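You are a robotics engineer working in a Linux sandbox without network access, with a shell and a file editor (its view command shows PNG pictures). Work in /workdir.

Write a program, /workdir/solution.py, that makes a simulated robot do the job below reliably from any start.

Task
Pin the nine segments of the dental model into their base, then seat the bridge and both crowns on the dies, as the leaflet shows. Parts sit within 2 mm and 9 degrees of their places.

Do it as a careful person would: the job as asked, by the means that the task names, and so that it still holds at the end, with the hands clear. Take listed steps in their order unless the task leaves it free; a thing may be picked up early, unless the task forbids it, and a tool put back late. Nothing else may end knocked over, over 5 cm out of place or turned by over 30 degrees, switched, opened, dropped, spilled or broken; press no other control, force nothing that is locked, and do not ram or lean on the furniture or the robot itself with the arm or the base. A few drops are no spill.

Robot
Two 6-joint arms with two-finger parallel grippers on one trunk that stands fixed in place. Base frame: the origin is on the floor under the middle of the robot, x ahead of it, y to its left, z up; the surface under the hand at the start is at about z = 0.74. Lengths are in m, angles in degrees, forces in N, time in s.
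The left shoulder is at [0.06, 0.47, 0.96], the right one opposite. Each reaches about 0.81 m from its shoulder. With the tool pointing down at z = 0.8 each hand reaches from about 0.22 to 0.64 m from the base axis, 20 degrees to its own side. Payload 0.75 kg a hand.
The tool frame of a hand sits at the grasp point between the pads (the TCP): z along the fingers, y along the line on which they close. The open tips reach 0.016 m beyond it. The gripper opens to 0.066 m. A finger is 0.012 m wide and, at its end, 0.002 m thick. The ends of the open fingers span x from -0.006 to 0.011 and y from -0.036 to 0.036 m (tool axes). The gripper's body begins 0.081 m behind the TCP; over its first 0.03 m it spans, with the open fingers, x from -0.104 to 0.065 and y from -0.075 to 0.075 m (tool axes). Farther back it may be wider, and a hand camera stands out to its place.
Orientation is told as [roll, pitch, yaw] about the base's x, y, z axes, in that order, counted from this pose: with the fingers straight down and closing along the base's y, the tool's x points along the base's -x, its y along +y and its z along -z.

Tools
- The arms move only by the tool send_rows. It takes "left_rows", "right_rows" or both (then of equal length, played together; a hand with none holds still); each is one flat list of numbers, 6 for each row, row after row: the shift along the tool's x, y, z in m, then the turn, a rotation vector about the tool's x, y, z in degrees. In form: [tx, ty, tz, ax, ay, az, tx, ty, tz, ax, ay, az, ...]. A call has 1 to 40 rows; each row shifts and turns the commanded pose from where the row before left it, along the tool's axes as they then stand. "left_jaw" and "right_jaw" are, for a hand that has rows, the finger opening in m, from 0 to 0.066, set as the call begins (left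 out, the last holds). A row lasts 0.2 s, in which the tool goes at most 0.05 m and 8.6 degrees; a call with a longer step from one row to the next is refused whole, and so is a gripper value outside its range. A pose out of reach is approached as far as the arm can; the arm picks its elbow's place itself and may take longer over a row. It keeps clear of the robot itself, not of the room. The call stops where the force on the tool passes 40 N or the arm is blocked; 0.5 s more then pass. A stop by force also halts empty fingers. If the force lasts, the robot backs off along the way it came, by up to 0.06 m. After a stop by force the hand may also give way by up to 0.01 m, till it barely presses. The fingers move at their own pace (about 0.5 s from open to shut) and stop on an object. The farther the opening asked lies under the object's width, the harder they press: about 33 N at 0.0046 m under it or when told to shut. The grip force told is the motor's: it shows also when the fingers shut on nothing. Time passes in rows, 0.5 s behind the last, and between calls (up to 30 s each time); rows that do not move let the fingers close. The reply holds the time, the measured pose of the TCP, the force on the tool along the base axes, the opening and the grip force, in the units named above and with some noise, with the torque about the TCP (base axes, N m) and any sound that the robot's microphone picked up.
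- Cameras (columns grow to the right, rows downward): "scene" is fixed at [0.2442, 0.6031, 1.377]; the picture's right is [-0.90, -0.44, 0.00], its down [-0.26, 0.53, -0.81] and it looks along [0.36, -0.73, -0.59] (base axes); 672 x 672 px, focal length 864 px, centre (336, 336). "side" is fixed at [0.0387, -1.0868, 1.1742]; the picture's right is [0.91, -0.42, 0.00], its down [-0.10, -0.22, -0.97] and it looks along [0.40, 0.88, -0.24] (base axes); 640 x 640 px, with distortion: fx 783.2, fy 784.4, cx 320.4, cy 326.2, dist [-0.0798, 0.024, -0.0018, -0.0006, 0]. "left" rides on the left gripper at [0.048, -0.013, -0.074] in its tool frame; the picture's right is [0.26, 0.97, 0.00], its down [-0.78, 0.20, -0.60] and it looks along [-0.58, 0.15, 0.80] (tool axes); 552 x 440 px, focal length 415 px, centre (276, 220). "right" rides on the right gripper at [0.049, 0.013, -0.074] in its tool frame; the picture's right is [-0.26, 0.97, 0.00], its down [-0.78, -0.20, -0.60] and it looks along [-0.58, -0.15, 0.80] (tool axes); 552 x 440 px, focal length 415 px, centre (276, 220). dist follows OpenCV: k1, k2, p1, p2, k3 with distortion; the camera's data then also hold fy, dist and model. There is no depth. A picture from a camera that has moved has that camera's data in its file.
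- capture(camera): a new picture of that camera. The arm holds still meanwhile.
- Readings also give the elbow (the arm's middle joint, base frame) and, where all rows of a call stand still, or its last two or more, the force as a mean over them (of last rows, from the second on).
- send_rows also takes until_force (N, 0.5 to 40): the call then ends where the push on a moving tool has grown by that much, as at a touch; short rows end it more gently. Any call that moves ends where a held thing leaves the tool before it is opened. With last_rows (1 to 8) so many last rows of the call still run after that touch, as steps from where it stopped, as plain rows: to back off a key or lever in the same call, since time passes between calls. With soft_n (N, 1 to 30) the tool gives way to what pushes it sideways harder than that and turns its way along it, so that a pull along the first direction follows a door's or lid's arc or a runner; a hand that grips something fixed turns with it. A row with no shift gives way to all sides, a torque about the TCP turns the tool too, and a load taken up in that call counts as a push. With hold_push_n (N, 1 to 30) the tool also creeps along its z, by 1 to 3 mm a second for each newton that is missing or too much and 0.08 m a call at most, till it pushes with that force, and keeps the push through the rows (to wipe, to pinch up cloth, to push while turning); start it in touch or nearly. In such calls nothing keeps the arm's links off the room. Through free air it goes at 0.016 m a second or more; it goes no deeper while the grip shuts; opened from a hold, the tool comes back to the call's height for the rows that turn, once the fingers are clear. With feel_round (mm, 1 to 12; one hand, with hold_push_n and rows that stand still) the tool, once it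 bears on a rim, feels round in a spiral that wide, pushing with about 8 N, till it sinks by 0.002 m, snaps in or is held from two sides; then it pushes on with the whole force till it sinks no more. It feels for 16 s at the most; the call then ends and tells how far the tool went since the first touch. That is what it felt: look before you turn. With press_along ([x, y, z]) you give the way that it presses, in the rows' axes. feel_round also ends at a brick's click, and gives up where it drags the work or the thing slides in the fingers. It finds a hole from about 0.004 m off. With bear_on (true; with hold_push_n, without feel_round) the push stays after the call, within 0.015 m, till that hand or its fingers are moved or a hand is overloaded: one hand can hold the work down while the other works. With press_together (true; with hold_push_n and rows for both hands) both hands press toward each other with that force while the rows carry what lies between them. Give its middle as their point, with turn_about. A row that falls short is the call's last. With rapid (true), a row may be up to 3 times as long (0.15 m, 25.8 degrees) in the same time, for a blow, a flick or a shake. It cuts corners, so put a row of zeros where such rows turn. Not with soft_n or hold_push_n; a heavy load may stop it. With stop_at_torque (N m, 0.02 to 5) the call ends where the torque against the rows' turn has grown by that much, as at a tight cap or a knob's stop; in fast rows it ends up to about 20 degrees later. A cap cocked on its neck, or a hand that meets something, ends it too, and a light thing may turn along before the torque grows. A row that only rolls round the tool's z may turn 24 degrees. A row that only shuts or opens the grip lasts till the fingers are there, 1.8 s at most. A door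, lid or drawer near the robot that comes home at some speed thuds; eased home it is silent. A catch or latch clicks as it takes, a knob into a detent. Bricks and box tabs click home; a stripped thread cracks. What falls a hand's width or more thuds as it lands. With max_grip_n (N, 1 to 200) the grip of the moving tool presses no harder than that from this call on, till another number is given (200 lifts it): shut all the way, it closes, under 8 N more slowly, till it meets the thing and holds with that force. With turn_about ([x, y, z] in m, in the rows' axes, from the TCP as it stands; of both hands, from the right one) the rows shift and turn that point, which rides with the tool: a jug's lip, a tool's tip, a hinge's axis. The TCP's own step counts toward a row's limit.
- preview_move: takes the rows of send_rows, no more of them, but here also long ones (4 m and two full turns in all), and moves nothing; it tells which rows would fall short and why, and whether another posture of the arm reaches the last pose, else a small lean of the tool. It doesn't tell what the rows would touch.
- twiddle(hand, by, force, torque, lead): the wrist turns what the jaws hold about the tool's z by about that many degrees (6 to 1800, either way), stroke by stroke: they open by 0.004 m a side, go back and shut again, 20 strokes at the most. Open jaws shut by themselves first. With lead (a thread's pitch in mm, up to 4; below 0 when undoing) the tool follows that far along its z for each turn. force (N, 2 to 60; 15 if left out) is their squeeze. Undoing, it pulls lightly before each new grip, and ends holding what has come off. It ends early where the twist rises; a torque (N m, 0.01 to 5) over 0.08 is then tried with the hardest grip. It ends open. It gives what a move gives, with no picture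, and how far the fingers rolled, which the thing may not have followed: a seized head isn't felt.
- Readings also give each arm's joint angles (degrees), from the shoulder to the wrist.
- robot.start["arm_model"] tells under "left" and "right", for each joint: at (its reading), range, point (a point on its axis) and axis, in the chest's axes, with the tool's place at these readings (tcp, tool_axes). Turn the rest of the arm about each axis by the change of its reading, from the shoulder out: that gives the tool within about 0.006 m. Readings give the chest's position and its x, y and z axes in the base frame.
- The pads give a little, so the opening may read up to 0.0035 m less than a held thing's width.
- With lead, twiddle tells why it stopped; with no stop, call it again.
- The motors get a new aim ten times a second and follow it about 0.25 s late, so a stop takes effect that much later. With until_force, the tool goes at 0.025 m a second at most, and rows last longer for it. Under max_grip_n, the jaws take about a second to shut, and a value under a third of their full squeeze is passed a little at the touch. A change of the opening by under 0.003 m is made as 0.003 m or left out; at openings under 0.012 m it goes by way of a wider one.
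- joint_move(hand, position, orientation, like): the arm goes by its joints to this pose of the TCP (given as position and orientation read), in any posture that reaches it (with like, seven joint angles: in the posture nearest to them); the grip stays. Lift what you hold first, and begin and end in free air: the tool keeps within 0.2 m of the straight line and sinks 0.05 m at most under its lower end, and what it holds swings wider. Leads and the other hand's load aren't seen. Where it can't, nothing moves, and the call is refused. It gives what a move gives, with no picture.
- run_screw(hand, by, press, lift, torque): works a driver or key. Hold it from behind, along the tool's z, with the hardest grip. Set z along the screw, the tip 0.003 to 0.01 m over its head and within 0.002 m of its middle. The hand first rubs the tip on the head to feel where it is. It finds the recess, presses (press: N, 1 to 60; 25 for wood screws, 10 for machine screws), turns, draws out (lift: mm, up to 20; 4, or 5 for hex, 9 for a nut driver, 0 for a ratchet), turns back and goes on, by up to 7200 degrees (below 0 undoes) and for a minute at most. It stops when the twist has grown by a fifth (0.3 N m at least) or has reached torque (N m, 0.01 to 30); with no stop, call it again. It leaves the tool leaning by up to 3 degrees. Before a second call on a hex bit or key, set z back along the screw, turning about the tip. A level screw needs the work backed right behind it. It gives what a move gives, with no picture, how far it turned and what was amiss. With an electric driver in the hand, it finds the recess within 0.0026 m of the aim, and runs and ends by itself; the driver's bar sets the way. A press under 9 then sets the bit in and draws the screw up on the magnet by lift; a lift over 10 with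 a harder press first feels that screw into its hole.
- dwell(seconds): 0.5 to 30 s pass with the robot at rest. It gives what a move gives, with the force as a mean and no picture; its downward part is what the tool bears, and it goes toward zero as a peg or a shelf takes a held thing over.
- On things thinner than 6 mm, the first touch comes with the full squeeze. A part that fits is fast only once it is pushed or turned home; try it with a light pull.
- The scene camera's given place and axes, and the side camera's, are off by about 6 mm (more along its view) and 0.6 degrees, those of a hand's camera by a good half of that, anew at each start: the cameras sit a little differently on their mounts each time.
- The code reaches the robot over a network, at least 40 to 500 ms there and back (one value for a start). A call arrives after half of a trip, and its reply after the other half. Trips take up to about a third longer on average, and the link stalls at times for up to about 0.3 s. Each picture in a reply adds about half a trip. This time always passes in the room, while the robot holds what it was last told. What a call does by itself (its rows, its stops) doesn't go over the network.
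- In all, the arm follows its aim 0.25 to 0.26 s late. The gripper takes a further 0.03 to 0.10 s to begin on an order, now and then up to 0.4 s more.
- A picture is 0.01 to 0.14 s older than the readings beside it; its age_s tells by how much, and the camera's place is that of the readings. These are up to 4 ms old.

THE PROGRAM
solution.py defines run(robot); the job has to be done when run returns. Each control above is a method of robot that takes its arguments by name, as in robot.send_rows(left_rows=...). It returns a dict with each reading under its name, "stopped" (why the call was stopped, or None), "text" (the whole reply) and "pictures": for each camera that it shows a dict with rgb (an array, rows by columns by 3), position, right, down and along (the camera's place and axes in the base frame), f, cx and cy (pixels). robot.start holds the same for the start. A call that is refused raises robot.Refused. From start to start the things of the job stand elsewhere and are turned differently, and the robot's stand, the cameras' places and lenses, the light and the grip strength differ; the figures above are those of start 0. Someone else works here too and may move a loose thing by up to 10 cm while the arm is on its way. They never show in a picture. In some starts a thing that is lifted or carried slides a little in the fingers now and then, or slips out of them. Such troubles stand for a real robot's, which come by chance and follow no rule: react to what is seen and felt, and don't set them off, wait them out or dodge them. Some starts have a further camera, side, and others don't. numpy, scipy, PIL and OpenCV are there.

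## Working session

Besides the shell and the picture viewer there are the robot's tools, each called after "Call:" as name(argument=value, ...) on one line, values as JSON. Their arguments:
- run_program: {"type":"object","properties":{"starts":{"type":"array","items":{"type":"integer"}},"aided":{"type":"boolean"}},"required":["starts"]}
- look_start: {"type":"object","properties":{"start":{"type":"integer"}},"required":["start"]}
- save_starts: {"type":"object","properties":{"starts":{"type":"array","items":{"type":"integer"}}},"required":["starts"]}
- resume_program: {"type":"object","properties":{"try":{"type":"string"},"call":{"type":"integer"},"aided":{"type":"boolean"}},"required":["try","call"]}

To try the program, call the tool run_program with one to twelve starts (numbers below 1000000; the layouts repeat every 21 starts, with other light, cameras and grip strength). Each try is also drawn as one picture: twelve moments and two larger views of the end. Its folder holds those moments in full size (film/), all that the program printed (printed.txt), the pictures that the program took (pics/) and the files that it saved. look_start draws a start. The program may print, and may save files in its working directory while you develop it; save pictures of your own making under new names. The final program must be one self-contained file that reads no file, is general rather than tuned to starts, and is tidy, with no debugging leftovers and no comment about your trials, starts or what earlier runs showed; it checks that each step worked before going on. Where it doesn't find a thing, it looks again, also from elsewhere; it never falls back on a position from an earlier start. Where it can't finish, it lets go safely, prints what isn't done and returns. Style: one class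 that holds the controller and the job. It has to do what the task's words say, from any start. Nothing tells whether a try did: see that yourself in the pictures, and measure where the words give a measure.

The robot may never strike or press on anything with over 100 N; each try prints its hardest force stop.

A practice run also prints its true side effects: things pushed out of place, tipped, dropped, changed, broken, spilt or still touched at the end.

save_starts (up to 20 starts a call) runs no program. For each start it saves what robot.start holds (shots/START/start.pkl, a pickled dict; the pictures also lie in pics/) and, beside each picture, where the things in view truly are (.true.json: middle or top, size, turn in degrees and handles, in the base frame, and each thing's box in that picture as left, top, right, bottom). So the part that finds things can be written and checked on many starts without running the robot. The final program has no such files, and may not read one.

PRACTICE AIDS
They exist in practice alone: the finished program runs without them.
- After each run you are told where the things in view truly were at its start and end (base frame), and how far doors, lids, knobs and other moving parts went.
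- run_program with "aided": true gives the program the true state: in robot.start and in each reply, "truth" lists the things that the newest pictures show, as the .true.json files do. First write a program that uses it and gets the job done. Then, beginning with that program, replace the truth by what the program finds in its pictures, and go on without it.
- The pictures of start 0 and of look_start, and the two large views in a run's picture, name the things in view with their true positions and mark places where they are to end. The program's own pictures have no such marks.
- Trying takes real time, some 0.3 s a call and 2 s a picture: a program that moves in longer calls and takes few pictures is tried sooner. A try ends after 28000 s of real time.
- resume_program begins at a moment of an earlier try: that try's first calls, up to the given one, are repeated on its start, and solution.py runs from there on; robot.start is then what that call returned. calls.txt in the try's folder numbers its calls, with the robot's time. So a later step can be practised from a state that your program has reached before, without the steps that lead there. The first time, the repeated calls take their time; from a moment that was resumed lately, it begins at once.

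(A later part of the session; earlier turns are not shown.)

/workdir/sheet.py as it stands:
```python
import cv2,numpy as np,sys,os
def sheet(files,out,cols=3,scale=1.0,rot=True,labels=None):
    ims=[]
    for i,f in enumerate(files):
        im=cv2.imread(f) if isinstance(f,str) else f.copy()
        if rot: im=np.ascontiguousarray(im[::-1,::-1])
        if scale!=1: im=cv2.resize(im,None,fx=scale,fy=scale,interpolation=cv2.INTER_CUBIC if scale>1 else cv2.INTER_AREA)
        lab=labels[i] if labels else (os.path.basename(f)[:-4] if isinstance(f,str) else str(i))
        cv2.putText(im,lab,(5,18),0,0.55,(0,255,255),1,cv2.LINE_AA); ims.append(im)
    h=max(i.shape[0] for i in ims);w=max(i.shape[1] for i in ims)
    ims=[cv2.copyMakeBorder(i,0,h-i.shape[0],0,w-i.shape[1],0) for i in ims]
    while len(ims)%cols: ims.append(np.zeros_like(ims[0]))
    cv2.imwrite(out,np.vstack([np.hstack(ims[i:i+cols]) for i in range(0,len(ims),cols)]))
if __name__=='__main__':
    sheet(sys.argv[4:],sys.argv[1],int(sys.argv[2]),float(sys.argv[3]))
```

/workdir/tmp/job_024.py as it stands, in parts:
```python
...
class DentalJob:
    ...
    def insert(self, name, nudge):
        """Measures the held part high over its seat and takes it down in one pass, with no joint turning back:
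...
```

Call:
run_program(starts=[1000,1001,1002,1003,1004,1005,1006,1007,1008,1009,1010,1011])

```text
start 1000: the program ran to its end; ended at 1140 s after 1065 calls; force stops 0; side effects: none; picture: runs/061_start1000/film.png
truly, at the start (base frame, m): front teeth segment middle [0.515, 0.139, 0.768], turned -90.0 degrees; canine segment middle [0.512, 0.093, 0.768], turned -90.0 degrees; premolar segment middle [0.394, -0.165, 0.768], turned -77.0 degrees; blue die middle [0.418, -0.272, 0.767], turned -77.0 degrees; green die middle [0.512, 0.058, 0.767], turned -90.0 degrees; purple die middle [0.402, -0.2, 0.767], turned -77.0 degrees; bare ridge segment middle [0.426, -0.305, 0.763], turned -77.0 degrees; red die middle [0.511, 0.188, 0.767], turned -90.0 degrees; back molar segment middle [0.41, -0.235, 0.767], turned -77.0 degrees; gold crown middle [0.506, -0.199, 0.75], turned -70.0 degrees; white crown middle [0.537, -0.283, 0.75], turned -70.0 degrees; silver bridge middle [0.522, -0.241, 0.75], turned 20.0 degrees; die stand middle [0.512, 0.123, 0.751], turned -90.0 degrees; die stand middle [0.41, -0.235, 0.751], turned -77.0 degrees; mixing tile middle [0.521, -0.241, 0.743], turned -70.0 degrees; leaflet middle [0.725, 0.111, 0.873], turned -94.0 degrees
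truly, at the end (base frame, m): front teeth segment middle [0.517, -0.033, 0.79], turned -75.0 degrees; canine segment middle [0.523, -0.014, 0.79], turned -144.0 degrees; premolar segment middle [0.533, -0.009, 0.79], turned -158.0 degrees; blue die middle [0.546, -0.005, 0.789], turned -168.0 degrees; green die middle [0.558, -0.003, 0.789], turned -176.0 degrees; purple die middle [0.53, -0.05, 0.789], turned -27.0 degrees; bare ridge segment middle [0.537, -0.053, 0.785], turned -19.0 degrees; red die middle [0.546, -0.056, 0.789], turned -12.0 degrees; back molar segment middle [0.56, -0.057, 0.789], turned -3.0 degrees; gold crown middle [0.546, -0.005, 0.803], turned -168.0 degrees; white crown middle [0.557, -0.003, 0.803], turned -176.0 degrees; silver bridge middle [0.539, -0.053, 0.803], turned -19.0 degrees; die stand middle [0.41, -0.235, 0.751], turned -77.0 degrees; die stand middle [0.512, 0.123, 0.751], turned -90.0 degrees; mixing tile middle [0.521, -0.241, 0.743], turned -70.0 degrees; leaflet middle [0.725, 0.111, 0.873], turned -94.0 degrees
All twelve parts are seated.

start 1001: the program ran to its end; ended at 1331 s after 1087 calls; force stops 0; side effects: none; picture: runs/061_start1001/film.png
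truly, at the start (base frame, m): front teeth segment middle [0.433, 0.152, 0.768], turned -85.0 degrees; canine segment middle [0.434, 0.105, 0.768], turned -85.0 degrees; premolar segment middle [0.452, -0.143, 0.768], turned -63.0 degrees; blue die middle [0.502, -0.24, 0.767], turned -63.0 degrees; green die middle [0.437, 0.071, 0.767], turned -85.0 degrees; purple die middle [0.468, -0.174, 0.767], turned -63.0 degrees; bare ridge segment middle [0.518, -0.27, 0.763], turned -63.0 degrees; red die middle [0.425, 0.2, 0.767], turned -85.0 degrees; back molar segment middle [0.485, -0.207, 0.767], turned -63.0 degrees; gold crown middle [0.597, -0.2, 0.75], turned -78.0 degrees; white crown middle [0.615, -0.289, 0.75], turned -78.0 degrees; silver bridge middle [0.606, -0.244, 0.75], turned 12.0 degrees; die stand middle [0.431, 0.135, 0.751], turned -85.0 degrees; die stand middle [0.485, -0.206, 0.751], turned -63.0 degrees; mixing tile middle [0.606, -0.244, 0.743], turned -78.0 degrees; leaflet middle [0.768, 0.02, 0.873], turned -86.0 degrees
truly, at the end (base frame, m): front teeth segment middle [0.517, -0.033, 0.79], turned -75.0 degrees; canine segment middle [0.523, -0.014, 0.79], turned -143.0 degrees; premolar segment middle [0.533, -0.009, 0.79], turned -157.0 degrees; blue die middle [0.546, -0.004, 0.789], turned -168.0 degrees; green die middle [0.558, -0.003, 0.789], turned -176.0 degrees; purple die middle [0.53, -0.05, 0.789], turned -27.0 degrees; bare ridge segment middle [0.537, -0.053, 0.785], turned -19.0 degrees; red die middle [0.546, -0.056, 0.789], turned -12.0 degrees; back molar segment middle [0.56, -0.058, 0.789], turned -1.0 degrees; gold crown middle [0.546, -0.004, 0.803], turned -170.0 degrees; white crown middle [0.557,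 -0.003, 0.803], turned 179.0 degrees; silver bridge middle [0.538, -0.053, 0.803], turned -19.0 degrees; die stand middle [0.431, 0.135, 0.751], turned -85.0 degrees; die stand middle [0.484, -0.208, 0.751], turned -63.0 degrees; mixing tile middle [0.605, -0.243, 0.743], turned -98.0 degrees
All twelve parts are seated.

start 1002: the program ran to its end; ended at 1577 s after 1299 calls; force stops 0; side effects: none; picture: runs/061_start1002/film.png
truly, at the start (base frame, m): front teeth segment middle [0.401, 0.116, 0.768], turned -70.0 degrees; canine segment middle [0.415, 0.071, 0.768], turned -70.0 degrees; premolar segment middle [0.419, -0.118, 0.768], turned -122.0 degrees; blue die middle [0.36, -0.211, 0.767], turned -122.0 degrees; green die middle [0.427, 0.039, 0.767], turned -70.0 degrees; purple die middle [0.4, -0.148, 0.767], turned -122.0 degrees; bare ridge segment middle [0.342, -0.239, 0.763], turned -122.0 degrees; red die middle [0.381, 0.16, 0.767], turned -70.0 degrees; back molar segment middle [0.38, -0.179, 0.767], turned -122.0 degrees; gold crown middle [0.532, -0.189, 0.75], turned -91.0 degrees; white crown middle [0.53, -0.279, 0.75], turned -91.0 degrees; silver bridge middle [0.532, -0.234, 0.75], turned -1.0 degrees; die stand middle [0.404, 0.1, 0.751], turned -70.0 degrees; die stand middle [0.38, -0.179, 0.751], turned -122.0 degrees; mixing tile middle [0.531, -0.234, 0.743], turned -91.0 degrees; leaflet middle [0.753, 0.108, 0.873], turned -78.0 degrees
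truly, at the end (base frame, m): front teeth segment middle [0.517, -0.034, 0.79], turned -75.0 degrees; canine segment middle [0.523, -0.014, 0.79], turned -145.0 degrees; premolar segment middle [0.533, -0.009, 0.79], turned -157.0 degrees; blue die middle [0.546, -0.005, 0.789], turned -168.0 degrees; green die middle [0.558, -0.003, 0.789], turned -176.0 degrees; purple die middle [0.53, -0.05, 0.789], turned -28.0 degrees; bare ridge segment middle [0.537, -0.053, 0.785], turned -20.0 degrees; red die middle [0.546, -0.056, 0.789], turned -13.0 degrees; back molar segment middle [0.56, -0.058, 0.789], turned -6.0 degrees; gold crown middle [0.546, -0.005, 0.803], turned -167.0 degrees; white crown middle [0.557, -0.003, 0.803], turned -176.0 degrees; silver bridge middle [0.539, -0.053, 0.803], turned -20.0 degrees; die stand middle [0.381, -0.176, 0.751], turned -123.0 degrees; die stand middle [0.405, 0.098, 0.751], turned -70.0 degrees; mixing tile middle [0.531, -0.234, 0.743], turned -91.0 degrees; leaflet middle [0.753, 0.108, 0.873], turned -78.0 degrees
Trying again: a pose is out of the left arm's reach.
All twelve parts are seated.

start 1003: the program ran to its end; ended at 994 s after 971 calls; force stops 0; side effects: none; picture: runs/061_start1003/film.png
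truly, at the start (base frame, m): front teeth segment middle [0.399, 0.176, 0.768], turned -77.0 degrees; canine segment middle [0.407, 0.129, 0.768], turned -77.0 degrees; premolar segment middle [0.455, -0.173, 0.768], turned -73.0 degrees; blue die middle [0.487, -0.277, 0.767], turned -73.0 degrees; green die middle [0.414, 0.096, 0.767], turned -77.0 degrees; purple die middle [0.466, -0.207, 0.767], turned -73.0 degrees; bare ridge segment middle [0.497, -0.309, 0.763], turned -73.0 degrees; red die middle [0.385, 0.222, 0.767], turned -77.0 degrees; back molar segment middle [0.476, -0.241, 0.767], turned -73.0 degrees; gold crown middle [0.639, -0.211, 0.75], turned -125.0 degrees; white crown middle [0.587, -0.284, 0.75], turned -125.0 degrees; silver bridge middle [0.614, -0.248, 0.75], turned -35.0 degrees; die stand middle [0.4, 0.159, 0.751], turned -77.0 degrees; die stand middle [0.476, -0.241, 0.751], turned -73.0 degrees; mixing tile middle [0.613, -0.247, 0.743], turned -125.0 degrees
truly, at the end (base frame, m): front teeth segment middle [0.517, -0.033, 0.79], turned -75.0 degrees; canine segment middle [0.523, -0.015, 0.79], turned -145.0 degrees; premolar segment middle [0.533, -0.009, 0.79], turned -157.0 degrees; blue die middle [0.546, -0.005, 0.789], turned -168.0 degrees; green die middle [0.558, -0.003, 0.789], turned -176.0 degrees; purple die middle [0.53, -0.05, 0.789], turned -27.0 degrees; bare ridge segment middle [0.537, -0.053, 0.785], turned -19.0 degrees; red die middle [0.546, -0.056, 0.789], turned -12.0 degrees; back molar segment middle [0.56, -0.058, 0.789], turned -5.0 degrees; gold crown middle [0.546, -0.005, 0.803], turned -169.0 degrees; white crown middle [0.558, -0.003, 0.803], turned -176.0 degrees; silver bridge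 middle [0.538, -0.053, 0.803], turned -18.0 degrees; die stand middle [0.4, 0.159, 0.751], turned -77.0 degrees; die stand middle [0.476, -0.241, 0.751], turned -73.0 degrees; mixing tile middle [0.613, -0.247, 0.743], turned -125.0 degrees
All twelve parts are seated.

start 1004: the program ran to its end; ended at 1455 s after 1114 calls; force stops 0; side effects: none; picture: runs/061_start1004/film.png
truly, at the start (base frame, m): front teeth segment middle [0.534, 0.167, 0.768], turned -95.0 degrees; canine segment middle [0.526, 0.121, 0.768], turned -95.0 degrees; premolar segment middle [0.478, -0.121, 0.768], turned -93.0 degrees; blue die middle [0.473, -0.23, 0.767], turned -93.0 degrees; green die middle [0.523, 0.086, 0.767], turned -95.0 degrees; purple die middle [0.476, -0.156, 0.767], turned -93.0 degrees; bare ridge segment middle [0.472, -0.264, 0.763], turned -93.0 degrees; red die middle [0.535, 0.216, 0.767], turned -95.0 degrees; back molar segment middle [0.475, -0.192, 0.767], turned -93.0 degrees; gold crown middle [0.604, -0.188, 0.75], turned -112.0 degrees; white crown middle [0.571, -0.272, 0.75], turned -112.0 degrees; silver bridge middle [0.588, -0.23, 0.75], turned -22.0 degrees; die stand middle [0.529, 0.151, 0.751], turned -95.0 degrees; die stand middle [0.475, -0.192, 0.751], turned -93.0 degrees; mixing tile middle [0.588, -0.23, 0.743], turned -112.0 degrees
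truly, at the end (base frame, m): front teeth segment middle [0.517, -0.033, 0.79], turned -75.0 degrees; canine segment middle [0.523, -0.014, 0.79], turned -143.0 degrees; premolar segment middle [0.533, -0.009, 0.79], turned -157.0 degrees; blue die middle [0.546, -0.004, 0.789], turned -168.0 degrees; green die middle [0.558, -0.003, 0.789], turned -176.0 degrees; purple die middle [0.53, -0.05, 0.789], turned -27.0 degrees; bare ridge segment middle [0.537, -0.053, 0.785], turned -20.0 degrees; red die middle [0.546, -0.056, 0.789], turned -12.0 degrees; back molar segment middle [0.56, -0.057, 0.789], turned -4.0 degrees; gold crown middle [0.546, -0.004, 0.803], turned -169.0 degrees; white crown middle [0.557, -0.003, 0.803], turned -179.0 degrees; silver bridge middle [0.539, -0.053, 0.803], turned -19.0 degrees; die stand middle [0.474, -0.192, 0.751], turned -93.0 degrees; die stand middle [0.528, 0.151, 0.751], turned -95.0 degrees; mixing tile middle [0.588, -0.23, 0.743], turned -112.0 degrees
Trying again: the white crown is not in the hand.
All twelve parts are seated.

start 1005: the program ran to its end; ended at 1262 s after 915 calls; force stops 0; side effects: none; picture: runs/061_start1005/film.png
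truly, at the start (base frame, m): front teeth segment middle [0.502, 0.168, 0.768], turned -108.0 degrees; canine segment middle [0.484, 0.125, 0.768], turned -108.0 degrees; premolar segment middle [0.409, -0.156, 0.768], turned -61.0 degrees; blue die middle [0.462, -0.252, 0.767], turned -61.0 degrees; green die middle [0.474, 0.092, 0.767], turned -108.0 degrees; purple die middle [0.426, -0.187, 0.767], turned -61.0 degrees; bare ridge segment middle [0.478, -0.281, 0.763], turned -61.0 degrees; red die middle [0.514, 0.215, 0.767], turned -108.0 degrees; back molar segment middle [0.444, -0.219, 0.767], turned -61.0 degrees; gold crown middle [0.623, -0.176, 0.75], turned -106.0 degrees; white crown middle [0.598, -0.262, 0.75], turned -106.0 degrees; silver bridge middle [0.611, -0.219, 0.75], turned -16.0 degrees; die stand middle [0.494, 0.154, 0.751], turned -108.0 degrees; die stand middle [0.444, -0.219, 0.751], turned -61.0 degrees; mixing tile middle [0.611, -0.219, 0.743], turned -106.0 degrees
truly, at the end (base frame, m): front teeth segment middle [0.517, -0.033, 0.79], turned -75.0 degrees; canine segment middle [0.523, -0.015, 0.79], turned -144.0 degrees; premolar segment middle [0.533, -0.009, 0.79], turned -158.0 degrees; blue die middle [0.546, -0.005, 0.789], turned -168.0 degrees; green die middle [0.558, -0.003, 0.789], turned -176.0 degrees; purple die middle [0.53, -0.05, 0.789], turned -27.0 degrees; bare ridge segment middle [0.537, -0.053, 0.785], turned -19.0 degrees; red die middle [0.546, -0.056, 0.789], turned -12.0 degrees; back molar segment middle [0.56, -0.057, 0.789], turned -3.0 degrees; gold crown middle [0.546, -0.005, 0.803], turned -169.0 degrees; white crown middle [0.557, -0.003, 0.803], turned 180.0 degrees; silver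 bridge middle [0.539, -0.053, 0.803], turned -19.0 degrees; die stand middle [0.443, -0.219, 0.751], turned -61.0 degrees; die stand middle [0.494, 0.154, 0.751], turned -108.0 degrees; mixing tile middle [0.611, -0.219, 0.743], turned -106.0 degrees
All twelve parts are seated.

start 1006: the program ran to its end; ended at 1240 s after 1068 calls; force stops 0; side effects: none; picture: runs/061_start1006/film.png
truly, at the start (base frame, m): front teeth segment middle [0.417, 0.172, 0.768], turned -107.0 degrees; canine segment middle [0.4, 0.129, 0.768], turned -107.0 degrees; premolar segment middle [0.457, -0.164, 0.768], turned -83.0 degrees; blue die middle [0.47, -0.273, 0.767], turned -83.0 degrees; green die middle [0.39, 0.096, 0.767], turned -107.0 degrees; purple die middle [0.461, -0.199, 0.767], turned -83.0 degrees; bare ridge segment middle [0.474, -0.306, 0.763], turned -83.0 degrees; red die middle [0.429, 0.22, 0.767], turned -107.0 degrees; back molar segment middle [0.465, -0.235, 0.767], turned -83.0 degrees; gold crown middle [0.55, -0.192, 0.75], turned -59.0 degrees; white crown middle [0.597, -0.269, 0.75], turned -59.0 degrees; silver bridge middle [0.574, -0.23, 0.75], turned 31.0 degrees; die stand middle [0.41, 0.158, 0.751], turned -107.0 degrees; die stand middle [0.466, -0.235, 0.751], turned -83.0 degrees; mixing tile middle [0.573, -0.23, 0.743], turned -59.0 degrees; leaflet middle [0.75, 0.101, 0.873], turned -74.0 degrees
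truly, at the end (base frame, m): front teeth segment middle [0.517, -0.033, 0.79], turned -75.0 degrees; canine segment middle [0.523, -0.015, 0.79], turned -144.0 degrees; premolar segment middle [0.533, -0.009, 0.79], turned -159.0 degrees; blue die middle [0.546, -0.005, 0.789], turned -168.0 degrees; green die middle [0.558, -0.003, 0.789], turned -175.0 degrees; purple die middle [0.53, -0.05, 0.789], turned -27.0 degrees; bare ridge segment middle [0.537, -0.053, 0.785], turned -19.0 degrees; red die middle [0.546, -0.056, 0.789], turned -12.0 degrees; back molar segment middle [0.56, -0.058, 0.789], turned -3.0 degrees; gold crown middle [0.546, -0.005, 0.803], turned -143.0 degrees; white crown middle [0.557, -0.003, 0.803], turned -160.0 degrees; silver bridge middle [0.539, -0.053, 0.803], turned -17.0 degrees; die stand middle [0.409, 0.158, 0.751], turned -107.0 degrees; die stand middle [0.464, -0.235, 0.751], turned -83.0 degrees; mixing tile middle [0.553, -0.229, 0.743], turned -79.0 degrees; leaflet middle [0.75, 0.101, 0.873], turned -74.0 degrees
Trying again: a move was stopped (stopped (right hand): the held thing left the tool; the commanded pose is now the measured one).
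All twelve parts are seated.

start 1007: the program ran to its end; ended at 1032 s after 1015 calls; force stops 0; side effects: none; picture: runs/061_start1007/film.png
truly, at the start (base frame, m): front teeth segment middle [0.513, 0.165, 0.768], turned -53.0 degrees; canine segment middle [0.538, 0.125, 0.768], turned -53.0 degrees; premolar segment middle [0.427, -0.087, 0.768], turned -101.0 degrees; blue die middle [0.406, -0.194, 0.767], turned -101.0 degrees; green die middle [0.558, 0.098, 0.767], turned -53.0 degrees; purple die middle [0.42, -0.121, 0.767], turned -101.0 degrees; bare ridge segment middle [0.4, -0.227, 0.763], turned -101.0 degrees; red die middle [0.481, 0.202, 0.767], turned -53.0 degrees; back molar segment middle [0.414, -0.157, 0.767], turned -101.0 degrees; gold crown middle [0.567, -0.154, 0.75], turned -114.0 degrees; white crown middle [0.531, -0.237, 0.75], turned -114.0 degrees; silver bridge middle [0.55, -0.196, 0.75], turned -24.0 degrees; die stand middle [0.414, -0.157, 0.751], turned -101.0 degrees; die stand middle [0.52, 0.15, 0.751], turned -53.0 degrees; mixing tile middle [0.549, -0.195, 0.743], turned -114.0 degrees
truly, at the end (base frame, m): front teeth segment middle [0.517, -0.033, 0.79], turned -76.0 degrees; canine segment middle [0.523, -0.014, 0.79], turned -143.0 degrees; premolar segment middle [0.533, -0.009, 0.79], turned -157.0 degrees; blue die middle [0.546, -0.004, 0.789], turned -168.0 degrees; green die middle [0.558, -0.003, 0.789], turned -176.0 degrees; purple die middle [0.529, -0.05, 0.789], turned -27.0 degrees; bare ridge segment middle [0.537, -0.053, 0.785], turned -19.0 degrees; red die middle [0.546, -0.056, 0.789], turned -12.0 degrees; back molar segment middle [0.56, -0.057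, 0.789], turned -4.0 degrees; gold crown middle [0.546, -0.005, 0.803], turned -166.0 degrees; white crown middle [0.557, -0.003, 0.803], turned -178.0 degrees; silver bridge middle [0.538, -0.053, 0.803], turned -19.0 degrees; die stand middle [0.414, -0.157, 0.751], turned -101.0 degrees; die stand middle [0.498, 0.171, 0.751], turned -73.0 degrees; mixing tile middle [0.549, -0.195, 0.743], turned -114.0 degrees
All twelve parts are seated.

start 1008: the program ran to its end; ended at 1249 s after 1030 calls; force stops 0; side effects: none; picture: runs/061_start1008/film.png
truly, at the start (base frame, m): front teeth segment middle [0.59, 0.202, 0.768], turned -57.0 degrees; canine segment middle [0.613, 0.162, 0.768], turned -57.0 degrees; premolar segment middle [0.5, -0.177, 0.768], turned -85.0 degrees; blue die middle [0.51, -0.286, 0.767], turned -85.0 degrees; green die middle [0.632, 0.133, 0.767], turned -57.0 degrees; purple die middle [0.503, -0.212, 0.767], turned -85.0 degrees; bare ridge segment middle [0.513, -0.319, 0.763], turned -85.0 degrees; red die middle [0.561, 0.242, 0.767], turned -57.0 degrees; back molar segment middle [0.507, -0.248, 0.767], turned -85.0 degrees; gold crown middle [0.598, -0.21, 0.75], turned -87.0 degrees; white crown middle [0.603, -0.3, 0.75], turned -87.0 degrees; silver bridge middle [0.601, -0.255, 0.75], turned 3.0 degrees; die stand middle [0.507, -0.248, 0.751], turned -85.0 degrees; mixing tile middle [0.6, -0.255, 0.743], turned -87.0 degrees; die stand middle [0.596, 0.187, 0.751], turned -57.0 degrees
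truly, at the end (base frame, m): front teeth segment middle [0.517, -0.034, 0.79], turned -75.0 degrees; canine segment middle [0.523, -0.014, 0.79], turned -142.0 degrees; premolar segment middle [0.533, -0.009, 0.79], turned -157.0 degrees; blue die middle [0.546, -0.005, 0.789], turned -168.0 degrees; green die middle [0.558, -0.003, 0.789], turned -176.0 degrees; purple die middle [0.53, -0.05, 0.789], turned -27.0 degrees; bare ridge segment middle [0.537, -0.053, 0.785], turned -18.0 degrees; red die middle [0.546, -0.056, 0.789], turned -12.0 degrees; back molar segment middle [0.56, -0.058, 0.789], turned -5.0 degrees; gold crown middle [0.546, -0.005, 0.803], turned -167.0 degrees; white crown middle [0.558, -0.003, 0.803], turned -173.0 degrees; silver bridge middle [0.538, -0.053, 0.803], turned -20.0 degrees; die stand middle [0.505, -0.248, 0.751], turned -85.0 degrees; die stand middle [0.576, 0.208, 0.751], turned -76.0 degrees; mixing tile middle [0.6, -0.255, 0.743], turned -87.0 degrees
Trying again: the gold crown is not where it was.
All twelve parts are seated.

start 1009: the program ran to its end; ended at 1205 s after 1113 calls; force stops 0; side effects: none; picture: runs/061_start1009/film.png
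truly, at the start (base frame, m): front teeth segment middle [0.59, 0.222, 0.768], turned -106.0 degrees; canine segment middle [0.574, 0.178, 0.768], turned -106.0 degrees; premolar segment middle [0.407, -0.116, 0.768], turned -86.0 degrees; blue die middle [0.416, -0.225, 0.767], turned -86.0 degrees; green die middle [0.564, 0.145, 0.767], turned -106.0 degrees; purple die middle [0.41, -0.151, 0.767], turned -86.0 degrees; bare ridge segment middle [0.418, -0.258, 0.763], turned -86.0 degrees; red die middle [0.601, 0.27, 0.767], turned -106.0 degrees; back molar segment middle [0.413, -0.187, 0.767], turned -86.0 degrees; gold crown middle [0.577, -0.194, 0.75], turned -114.0 degrees; white crown middle [0.541, -0.277, 0.75], turned -114.0 degrees; silver bridge middle [0.559, -0.236, 0.75], turned -24.0 degrees; die stand middle [0.413, -0.187, 0.751], turned -86.0 degrees; die stand middle [0.582, 0.207, 0.751], turned -106.0 degrees; mixing tile middle [0.559, -0.235, 0.743], turned -114.0 degrees; leaflet middle [0.773, -0.014, 0.873], turned -87.0 degrees
truly, at the end (base frame, m): front teeth segment middle [0.517, -0.033, 0.79], turned -75.0 degrees; canine segment middle [0.523, -0.015, 0.79], turned -143.0 degrees; premolar segment middle [0.533, -0.009, 0.79], turned -158.0 degrees; blue die middle [0.546, -0.005, 0.789], turned -168.0 degrees; green die middle [0.558, -0.003, 0.789], turned -175.0 degrees; purple die middle [0.53, -0.05, 0.789], turned -27.0 degrees; bare ridge segment middle [0.537, -0.053, 0.786], turned -19.0 degrees; red die middle [0.546, -0.056, 0.789], turned -12.0 degrees; back molar segment middle [0.56, -0.057, 0.789], turned -4.0 degrees; gold crown middle [0.546, -0.005, 0.803], turned -169.0 degrees; white crown middle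 [0.557, -0.003, 0.803], turned -175.0 degrees; silver bridge middle [0.539, -0.053, 0.803], turned -19.0 degrees; die stand middle [0.413, -0.187, 0.751], turned -86.0 degrees; die stand middle [0.564, 0.209, 0.751], turned -95.0 degrees; mixing tile middle [0.559, -0.235, 0.743], turned -114.0 degrees
All twelve parts are seated.

start 1010: the program ran to its end; ended at 1009 s after 1046 calls; force stops 0; side effects: none; picture: runs/061_start1010/film.png
truly, at the start (base frame, m): front teeth segment middle [0.546, 0.183, 0.768], turned -96.0 degrees; canine segment middle [0.538, 0.137, 0.768], turned -96.0 degrees; premolar segment middle [0.443, -0.173, 0.768], turned -86.0 degrees; blue die middle [0.452, -0.283, 0.767], turned -86.0 degrees; green die middle [0.534, 0.103, 0.767], turned -96.0 degrees; purple die middle [0.446, -0.209, 0.767], turned -86.0 degrees; bare ridge segment middle [0.454, -0.316, 0.763], turned -86.0 degrees; red die middle [0.548, 0.232, 0.767], turned -96.0 degrees; back molar segment middle [0.449, -0.245, 0.767], turned -86.0 degrees; gold crown middle [0.544, -0.187, 0.75], turned -98.0 degrees; white crown middle [0.533, -0.276, 0.75], turned -98.0 degrees; silver bridge middle [0.539, -0.232, 0.75], turned -8.0 degrees; die stand middle [0.449, -0.245, 0.751], turned -86.0 degrees; mixing tile middle [0.538, -0.232, 0.743], turned -98.0 degrees; die stand middle [0.541, 0.167, 0.751], turned -96.0 degrees
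truly, at the end (base frame, m): front teeth segment middle [0.517, -0.033, 0.79], turned -75.0 degrees; canine segment middle [0.523, -0.015, 0.79], turned -144.0 degrees; premolar segment middle [0.533, -0.009, 0.79], turned -157.0 degrees; blue die middle [0.546, -0.004, 0.789], turned -168.0 degrees; green die middle [0.558, -0.003, 0.789], turned -176.0 degrees; purple die middle [0.53, -0.05, 0.789], turned -27.0 degrees; bare ridge segment middle [0.537, -0.053, 0.785], turned -19.0 degrees; red die middle [0.546, -0.056, 0.789], turned -12.0 degrees; back molar segment middle [0.56, -0.058, 0.789], turned -3.0 degrees; gold crown middle [0.546, -0.005, 0.803], turned -168.0 degrees; white crown middle [0.557, -0.003, 0.803], turned -175.0 degrees; silver bridge middle [0.539, -0.053, 0.803], turned -19.0 degrees; die stand middle [0.448, -0.245, 0.751], turned -85.0 degrees; die stand middle [0.542, 0.167, 0.751], turned -96.0 degrees; mixing tile middle [0.538, -0.232, 0.743], turned -98.0 degrees; leaflet middle [0.71, 0.125, 0.873], turned -91.0 degrees
Trying again: the fingers get no hold on the silver bridge.
All twelve parts are seated.

start 1011: the program ran to its end; ended at 1166 s after 977 calls; force stops 0; side effects: none; picture: runs/061_start1011/film.png
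truly, at the start (base frame, m): front teeth segment middle [0.441, 0.126, 0.768], turned -118.0 degrees; canine segment middle [0.416, 0.086, 0.768], turned -118.0 degrees; premolar segment middle [0.401, -0.168, 0.768], turned -71.0 degrees; blue die middle [0.437, -0.272, 0.767], turned -71.0 degrees; green die middle [0.4, 0.056, 0.767], turned -118.0 degrees; purple die middle [0.413, -0.202, 0.767], turned -71.0 degrees; bare ridge segment middle [0.448, -0.304, 0.763], turned -71.0 degrees; red die middle [0.461, 0.17, 0.767], turned -118.0 degrees; back molar segment middle [0.425, -0.236, 0.767], turned -71.0 degrees; gold crown middle [0.604, -0.192, 0.75], turned -106.0 degrees; white crown middle [0.58, -0.279, 0.75], turned -106.0 degrees; silver bridge middle [0.592, -0.236, 0.75], turned -16.0 degrees; die stand middle [0.43, 0.113, 0.751], turned -118.0 degrees; die stand middle [0.425, -0.236, 0.751], turned -71.0 degrees; mixing tile middle [0.592, -0.236, 0.743], turned -106.0 degrees
truly, at the end (base frame, m): front teeth segment middle [0.517, -0.033, 0.79], turned -75.0 degrees; canine segment middle [0.523, -0.015, 0.79], turned -143.0 degrees; premolar segment middle [0.533, -0.009, 0.79], turned -158.0 degrees; blue die middle [0.546, -0.005, 0.789], turned -168.0 degrees; green die middle [0.558, -0.003, 0.789], turned -176.0 degrees; purple die middle [0.53, -0.05, 0.789], turned -27.0 degrees; bare ridge segment middle [0.537, -0.053, 0.785], turned -19.0 degrees; red die middle [0.546, -0.056, 0.789], turned -12.0 degrees; back molar segment middle [0.56, -0.057, 0.789], turned -3.0 degrees; gold crown middle [0.546, -0.005, 0.803], turned -169.0 degrees; white crown middle [0.557, -0.003, 0.803], turned -177.0 degrees; silver bridge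 middle [0.539, -0.053, 0.803], turned -18.0 degrees; die stand middle [0.43, 0.114, 0.751], turned -118.0 degrees; die stand middle [0.424, -0.236, 0.751], turned -70.0 degrees; mixing tile middle [0.592, -0.236, 0.743], turned -106.0 degrees
All twelve parts are seated.
```

```bash
cd /workdir; ls runs/061_start1006 runs/061_start1006/pics | head -20; grep -n "left the tool" runs/061_start1006/calls.txt | cut -c1-300; wc -l runs/061_start1006/calls.txt; sed -n 1,3p runs/061_start1006/calls.txt | cut -c1-300
```

```text
runs/061_start1006:
calls.txt
film
film.png
pics
printed.txt
solution.py

runs/061_start1006/pics:
000_left.json
000_left.png
000_right.json
000_right.png
000_scene.json
000_scene.png
000_side.json
000_side.png
006_left.json
006_left.png
011_right.json
1068 runs/061_start1006/calls.txt
1 1.2 s joint_move
2 2.7 s send_rows
3 3.9 s joint_move
```

View /workdir/runs/061_start1006/film.png

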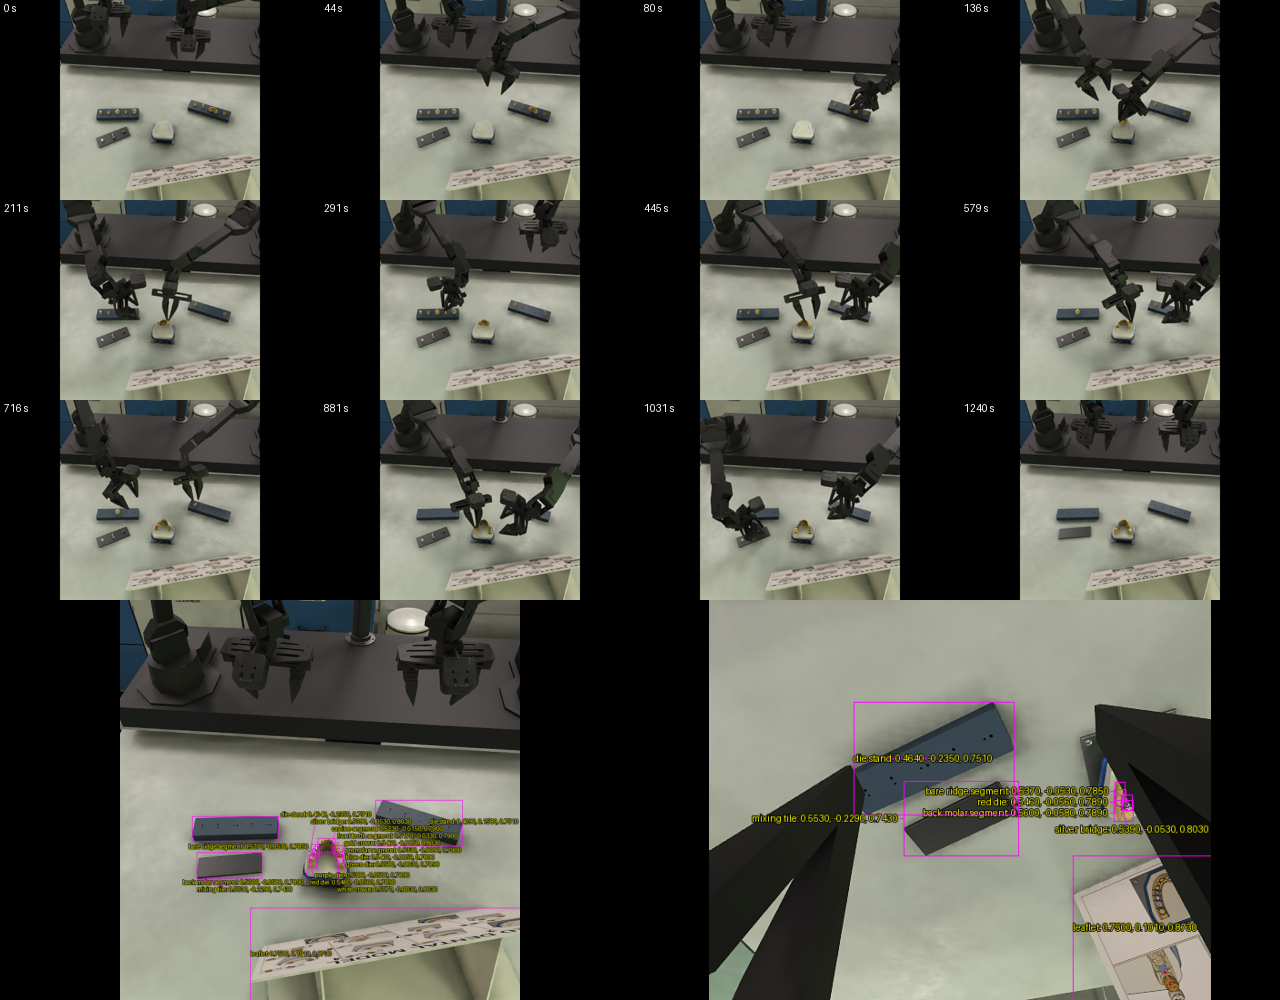

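```bash
cd /workdir && awk '$2>985 && $2<1075' runs/061_start1006/calls.txt | cut -c1-100 | paste -sd' ' | fold -w 200; ls runs/061_start1006/pics | grep png | tail -60 | paste -sd' '; cat v2.py; cat cr.py
```

```text
856 985.1 s joint_move 857 986.1 s joint_move 858 987.0 s joint_move 859 988.1 s joint_move 860 989.0 s joint_move 861 990.0 s joint_move 862 991.0 s joint_move 863 992.0 s joint_move 864 992.3 s capt
ure 865 992.6 s capture 866 995.9 s dwell 867 996.9 s joint_move 868 997.1 s capture 869 997.5 s capture 870 1000.6 s joint_move 871 1000.8 s capture 872 1001.2 s capture 873 1004.9 s send_rows 874 10
05.8 s joint_move 875 1006.8 s joint_move 876 1007.8 s joint_move 877 1009.3 s send_rows 878 1009.6 s capture 879 1012.6 s joint_move 880 1014.0 s joint_move 881 1015.5 s joint_move 882 1017.9 s send_
rows 883 1019.3 s joint_move 884 1020.6 s dwell 885 1020.8 s capture 886 1022.5 s joint_move 887 1023.7 s joint_move 888 1026.2 s send_rows 889 1027.3 s joint_move 890 1028.5 s dwell 891 1028.8 s capt
ure 892 1030.0 s joint_move 893 1031.0 s joint_move 894 1032.0 s joint_move 895 1033.0 s joint_move 896 1033.2 s capture 897 1034.5 s joint_move 898 1035.5 s joint_move 899 1036.5 s joint_move 900 103
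7.5 s joint_move 901 1038.4 s joint_move 902 1038.7 s capture 903 1042.3 s send_rows 904 1043.3 s joint_move 905 1044.3 s joint_move 906 1046.6 s send_rows 907 1046.9 s capture 908 1049.3 s joint_move
 909 1050.5 s dwell 910 1051.6 s joint_move 911 1053.1 s joint_move 912 1054.5 s joint_move 913 1055.9 s joint_move 914 1057.4 s joint_move 915 1058.6 s dwell 916 1058.9 s capture 917 1059.2 s capture
 918 1061.6 s joint_move 919 1062.6 s joint_move 920 1063.6 s joint_move 921 1064.6 s joint_move 922 1065.5 s joint_move 923 1066.5 s joint_move 924 1067.5 s joint_move 925 1068.5 s joint_move 926 106
9.5 s joint_move 927 1070.5 s joint_move 928 1071.4 s joint_move 929 1072.4 s joint_move 930 1073.4 s joint_move 931 1074.4 s joint_move 932 1074.6 s capture
686_left.png 691_left.png 701_left.png 702_right.png 714_left.png 715_right.png 718_left.png 719_right.png 721_left.png 722_right.png 728_right.png 735_right.png 741_right.png 745_right.png 751_right.png 762_right.png 767_right.png 770_right.png 776_right.png 782_right.png 793_right.png 794_left.png 807_right.png 808_left.png 829_right.png 830_left.png 833_right.png 834_left.png 842_right.png 843_left.png 850_right.png 851_left.png 853_right.png 854_left.png 860_left.png 866_right.png 872_right.png 875_right.png 885_right.png 890_right.png 895_right.png 900_right.png 911_right.png 912_left.png 923_right.png 924_left.png 927_right.png 928_left.png 930_right.png 931_left.png 937_left.png 944_right.png 950_right.png 956_right.png 962_right.png 967_right.png 976_right.png 977_left.png 992_right.png 993_left.png
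"""v2.py half scale run:n ... : raw crops round the best try_places pose (or marks)"""
from wrap import *
from sheet import sheet
half,sc=int(sys.argv[1]),float(sys.argv[2]); ims=[]; labs=[]
for a in sys.argv[3:]:
    run,ns=a.split(':'); d=glob.glob('runs/*'+run)[-1]
    for n in map(int,ns.split(',')):
        rgb=pickle.load(open(f'{d}/obs/p{n:03d}.pkl','rb'))
        if os.path.exists(f'{d}/obs/t{n:03d}.pkl'):
            st,name,P,(places,_)=pickle.load(open(f'{d}/obs/t{n:03d}.pkl','rb')); j=DentalJob.__new__(DentalJob); j.__dict__.update(pickle.loads(st)); p=picture(rgb,P[0][1])
            c=project(p,put(inverse(j.world(p.camera)),put(places[0],SHAPES[name].middle)))
        else: c=np.load(f'{d}/obs/c{n:03d}.npy')
        x,y=np.clip(c.astype(int),half,[552-half,440-half]); ims.append(cv2.resize(rgb['rgb'][y-half:y+half,x-half:x+half,::-1],None,fx=sc,fy=sc,interpolation=cv2.INTER_CUBIC)); labs.append(f'{run[-3:]}:{n}')
sheet(ims,'/workdir/tmp/a.png',5,1,labels=labs)
"""cr.py run scale half  name:pic ... : crops round a thing (raw, turned upright)"""
from dv import *
from wrap import load
from sheet import sheet
def byPic(run):
    R={}
    for f in sorted(glob.glob(f'/workdir/runs/{run}/obs/[0-9]*.pkl')):
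        k=int(os.path.basename(f)[:3]); st,name,P,kw=pickle.load(open(f,'rb'))
        for n,h in P: R[n]=k
    return R
def after(run,n,R={}):
    if run not in R: R[run]=byPic(run)
    j,name,P=load(run,R[run][n]); p=[p for p,(m,h) in zip(P,pickle.load(open(glob.glob(f'/workdir/runs/{run}/obs/{R[run][n]:03d}.pkl')[0],'rb'))[2]) if m==n][0]
    j.observe(name,*P,least=.2); return j,p
def full(k): return [n for n in SHAPES if n.startswith(k)][0]
def crop(j,p,name,half,sc,marks=False,z=4):
    c=project(p,put(inverse(j.world(p.camera))@j.world(name),(0,0,z))); x,y=np.clip(c.astype(int),half,p.size-half)
    im=cv2.resize(p.image[y-half:y+half,x-half:x+half,::-1].astype(np.uint8),None,fx=sc,fy=sc,interpolation=cv2.INTER_CUBIC)
    if marks:
        sh=SHAPES[name]; V=inverse(j.world(p.camera))@j.world(name); P=put(V,sh.points); f=[(P*(n@V[:3,:3].T)).sum(1)<0 for n in (sh.normals,sh.next_normals)]
        for u,v in project(p,P[f[0]!=f[1]]): cv2.circle(im,(int((u-x+half+.5)*sc),int((v-y+half+.5)*sc)),1,(0,255,0),-1)
    return im
if __name__=='__main__':
    run,sc,half=sys.argv[1],int(sys.argv[2]),int(sys.argv[3]); ims=[]
    for a in sys.argv[4:]:
        k,n=a.rstrip('+').split(':'); j,p=after(run,int(n)); ims.append(crop(j,p,full(k),half,sc,a.endswith('+'),17 if 'die' in full(k) else 4))
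    sheet(ims,'/workdir/tmp/a.png',max(1,1300//(2*half*sc)),1,labels=sys.argv[4:])
```

```bash
cd /workdir && awk '$2>880 && $2<975' runs/061_start1006/calls.txt | cut -c1-100 | sed 's/joint_move/j/;s/ s / /' | paste -sd',' | fold -w 200; python3 - <<'E'
import cv2,sys
sys.path.insert(0,'.')
from sheet import sheet
d='runs/061_start1006/pics/'
L='762_right 767_right 770_right 776_right 782_right 793_right 866_right 872_right 875_right 885_right 890_right 944_right'.split()
sheet([cv2.imread(d+n+'.png') for n in L],'tmp/a.png',4,.7,labels=L)
E
```

```text
761 880.5 j,762 881.5 j,763 882.5 j,764 883.4 j,765 884.4 j,766 885.4 j,767 886.4 j,768 887.4 j,769 888.3 j,770 889.3 j,771 890.3 j,772 890.5 capture,773 890.9 capture,774 893.2 j,775 894.2 j,776 894.
4 capture,777 894.8 capture,778 896.9 j,779 898.0 j,780 899.0 j,781 900.0 j,782 901.0 j,783 902.0 j,784 902.9 j,785 903.2 capture,786 903.5 capture,787 906.2 dwell,788 907.2 j,789 908.2 j,790 909.1 j,
791 910.1 j,792 911.1 j,793 911.3 capture,794 911.7 capture,795 914.1 j,796 914.3 capture,797 914.7 capture,798 917.3 send_rows,799 918.3 j,800 919.2 j,801 920.2 j,802 921.8 send_rows,803 922.0 captur
e,804 925.7 j,805 927.7 send_rows,806 929.0 j,807 930.3 dwell,808 930.5 capture,809 932.2 j,810 933.5 j,811 936.0 send_rows,812 937.1 j,813 938.3 dwell,814 938.6 capture,815 939.9 j,816 940.9 j,817 94
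1.1 capture,818 942.5 j,819 943.4 j,820 944.4 j,821 945.4 j,822 946.4 j,823 947.4 j,824 948.3 j,825 949.3 j,826 950.3 j,827 950.5 capture,828 951.9 j,829 952.9 j,830 953.8 j,831 954.8 j,832 955.0 capt
ure,833 956.4 j,834 957.4 j,835 958.4 j,836 959.3 j,837 959.5 capture,838 963.7 send_rows,839 964.7 j,840 965.7 j,841 968.0 send_rows,842 968.2 capture,843 970.1 j,844 971.3 j,845 972.5 dwell,846 973.
6 j
```

View /workdir/tmp/a.png

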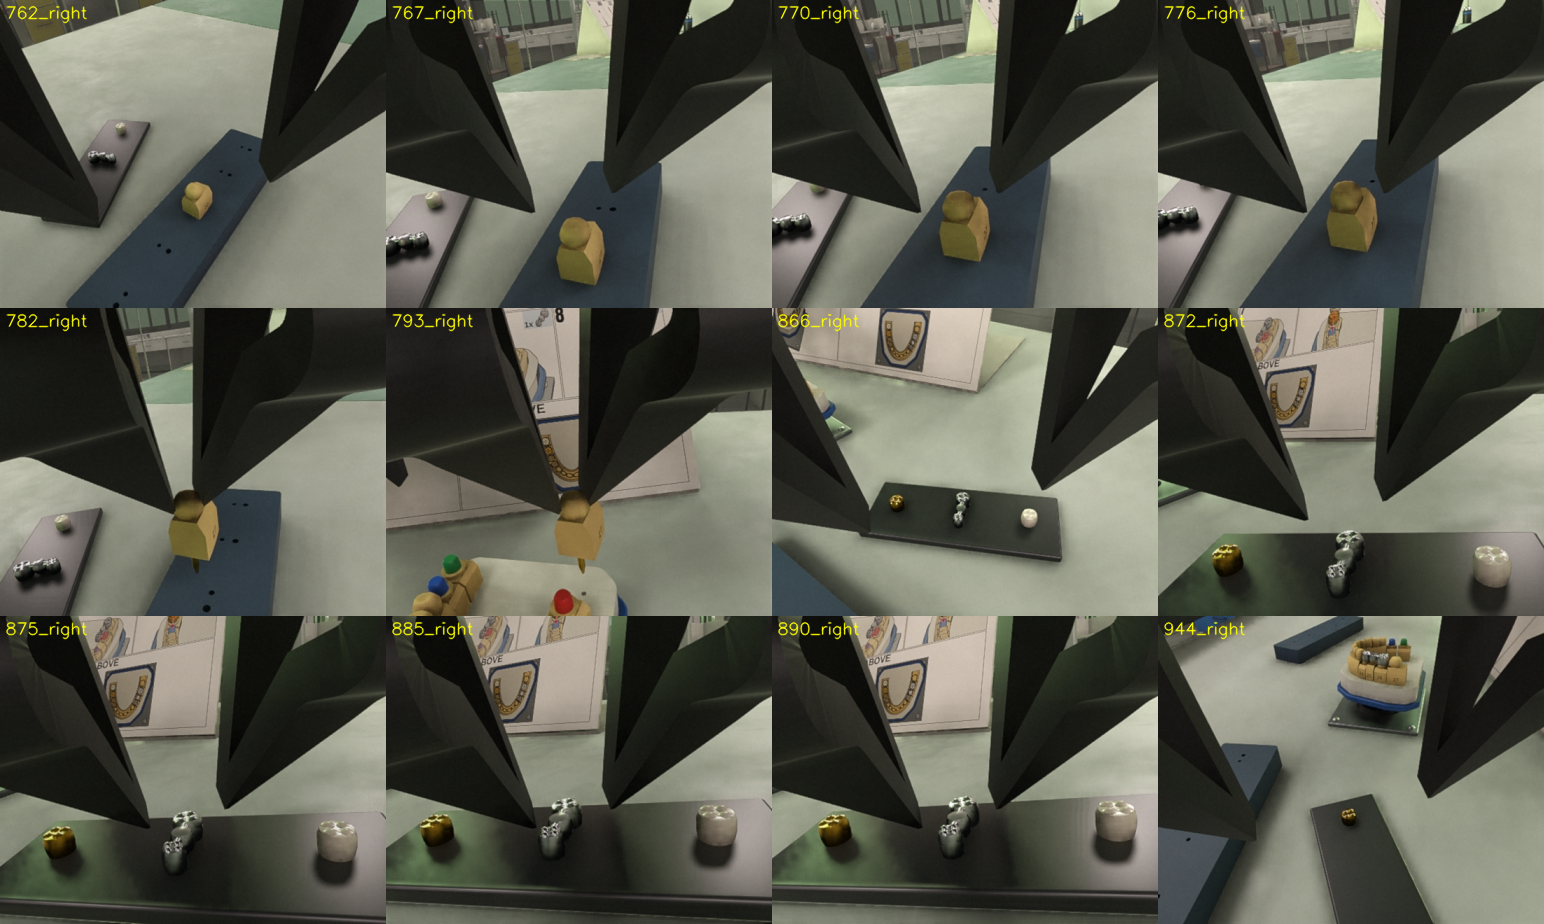

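```bash
cd /workdir && awk '$2>1074' runs/061_start1006/calls.txt | cut -c1-100 | sed 's/joint_move/j/;s/ s / /' | paste -sd',' | fold -w 200; ls runs/061_start1006/pics | grep png | sort -n | tail -42 | paste -sd' '
```

```text
931 1074.4 j,932 1074.6 capture,933 1075.0 capture,934 1078.2 dwell,935 1079.2 j,936 1080.2 j,937 1081.2 j,938 1082.2 j,939 1083.2 j,940 1084.1 j,941 1085.1 j,942 1086.1 j,943 1087.1 j,944 1088.1 j,94
5 1089.0 j,946 1090.0 j,947 1091.0 j,948 1092.0 j,949 1093.0 j,950 1093.9 j,951 1094.1 capture,952 1094.5 capture,953 1097.0 j,954 1097.2 capture,955 1097.6 capture,956 1101.2 send_rows,957 1102.2 j,9
58 1103.2 j,959 1104.2 j,960 1105.7 send_rows,961 1105.9 capture,962 1109.2 j,963 1110.7 send_rows,964 1112.0 j,965 1113.3 dwell,966 1113.5 capture,967 1117.2 j,968 1118.5 j,969 1119.8 j,970 1121.2 se
nd_rows,971 1122.2 j,972 1123.5 dwell,973 1123.7 capture,974 1125.0 j,975 1126.0 j,976 1127.0 j,977 1127.9 j,978 1131.3 send_rows,979 1132.3 j,980 1133.3 j,981 1134.3 j,982 1135.3 j,983 1136.8 send_ro
ws,984 1137.8 j,985 1138.8 j,986 1140.4 j,987 1141.9 j,988 1143.3 j,989 1144.8 j,990 1146.3 j,991 1147.8 send_rows,992 1149.3 j,993 1150.6 dwell,994 1150.8 capture,995 1153.5 j,996 1154.8 j,997 1157.5
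 send_rows,998 1158.6 j,999 1159.8 dwell,1000 1160.1 capture,1001 1161.4 j,1002 1162.3 j,1003 1163.3 j,1004 1164.3 j,1005 1164.5 capture,1006 1165.8 j,1007 1166.8 j,1008 1167.8 j,1009 1168.8 j,1010 11
69.7 j,1011 1170.0 capture,1012 1173.8 send_rows,1013 1174.8 j,1014 1175.8 j,1015 1178.3 send_rows,1016 1178.5 capture,1017 1180.6 j,1018 1181.8 dwell,1019 1182.9 j,1020 1184.3 j,1021 1185.7 j,1022 11
87.1 j,1023 1188.5 j,1024 1189.9 j,1025 1191.2 dwell,1026 1191.4 capture,1027 1191.8 capture,1028 1194.8 j,1029 1195.8 j,1030 1196.8 j,1031 1197.7 j,1032 1198.7 j,1033 1199.7 j,1034 1199.9 capture,103
5 1200.3 capture,1036 1203.3 dwell,1037 1204.3 j,1038 1205.3 j,1039 1206.3 j,1040 1207.3 j,1041 1208.3 j,1042 1209.3 j,1043 1210.2 j,1044 1211.2 j,1045 1212.2 j,1046 1213.2 j,1047 1214.2 j,1048 1215.2
 j,1049 1216.1 j,1050 1216.4 capture,1051 1216.7 capture,1052 1219.7 send_rows,1053 1220.7 j,1054 1221.7 j,1055 1222.7 j,1056 1224.2 send_rows,1057 1224.4 capture,1058 1226.6 j,1059 1227.9 j,1060 1229
.1 j,1061 1230.5 j,1062 1231.9 j,1063 1233.3 j,1064 1234.7 j,1065 1235.9 dwell,1066 1237.9 send_rows,1067 1238.9 j,1068 1240.1 dwell
875_right.png 885_right.png 890_right.png 895_right.png 900_right.png 911_right.png 912_left.png 923_right.png 924_left.png 927_right.png 928_left.png 930_right.png 931_left.png 937_left.png 944_right.png 950_right.png 956_right.png 962_right.png 967_right.png 976_right.png 977_left.png 992_right.png 993_left.png 1012_right.png 1013_left.png 1015_right.png 1016_left.png 1022_left.png 1027_right.png 1034_right.png 1056_right.png 1062_right.png 1067_right.png 1073_right.png 1078_right.png 1088_right.png 1089_left.png 1096_right.png 1097_left.png 1113_right.png 1114_left.png 1120_left.png
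```

```bash
cd /workdir && python3 - <<'E'
import cv2,sys
sys.path.insert(0,'.')
from sheet import sheet
d='runs/061_start1006/pics/'
L='950_right 956_right 962_right 967_right 976_right 992_right 1012_right 1015_right 1022_left 1027_right 1034_right 1056_right'.split()
sheet([cv2.imread(d+n+'.png') for n in L],'tmp/a.png',4,.7,labels=L)
E
```

```text
(no output)
```

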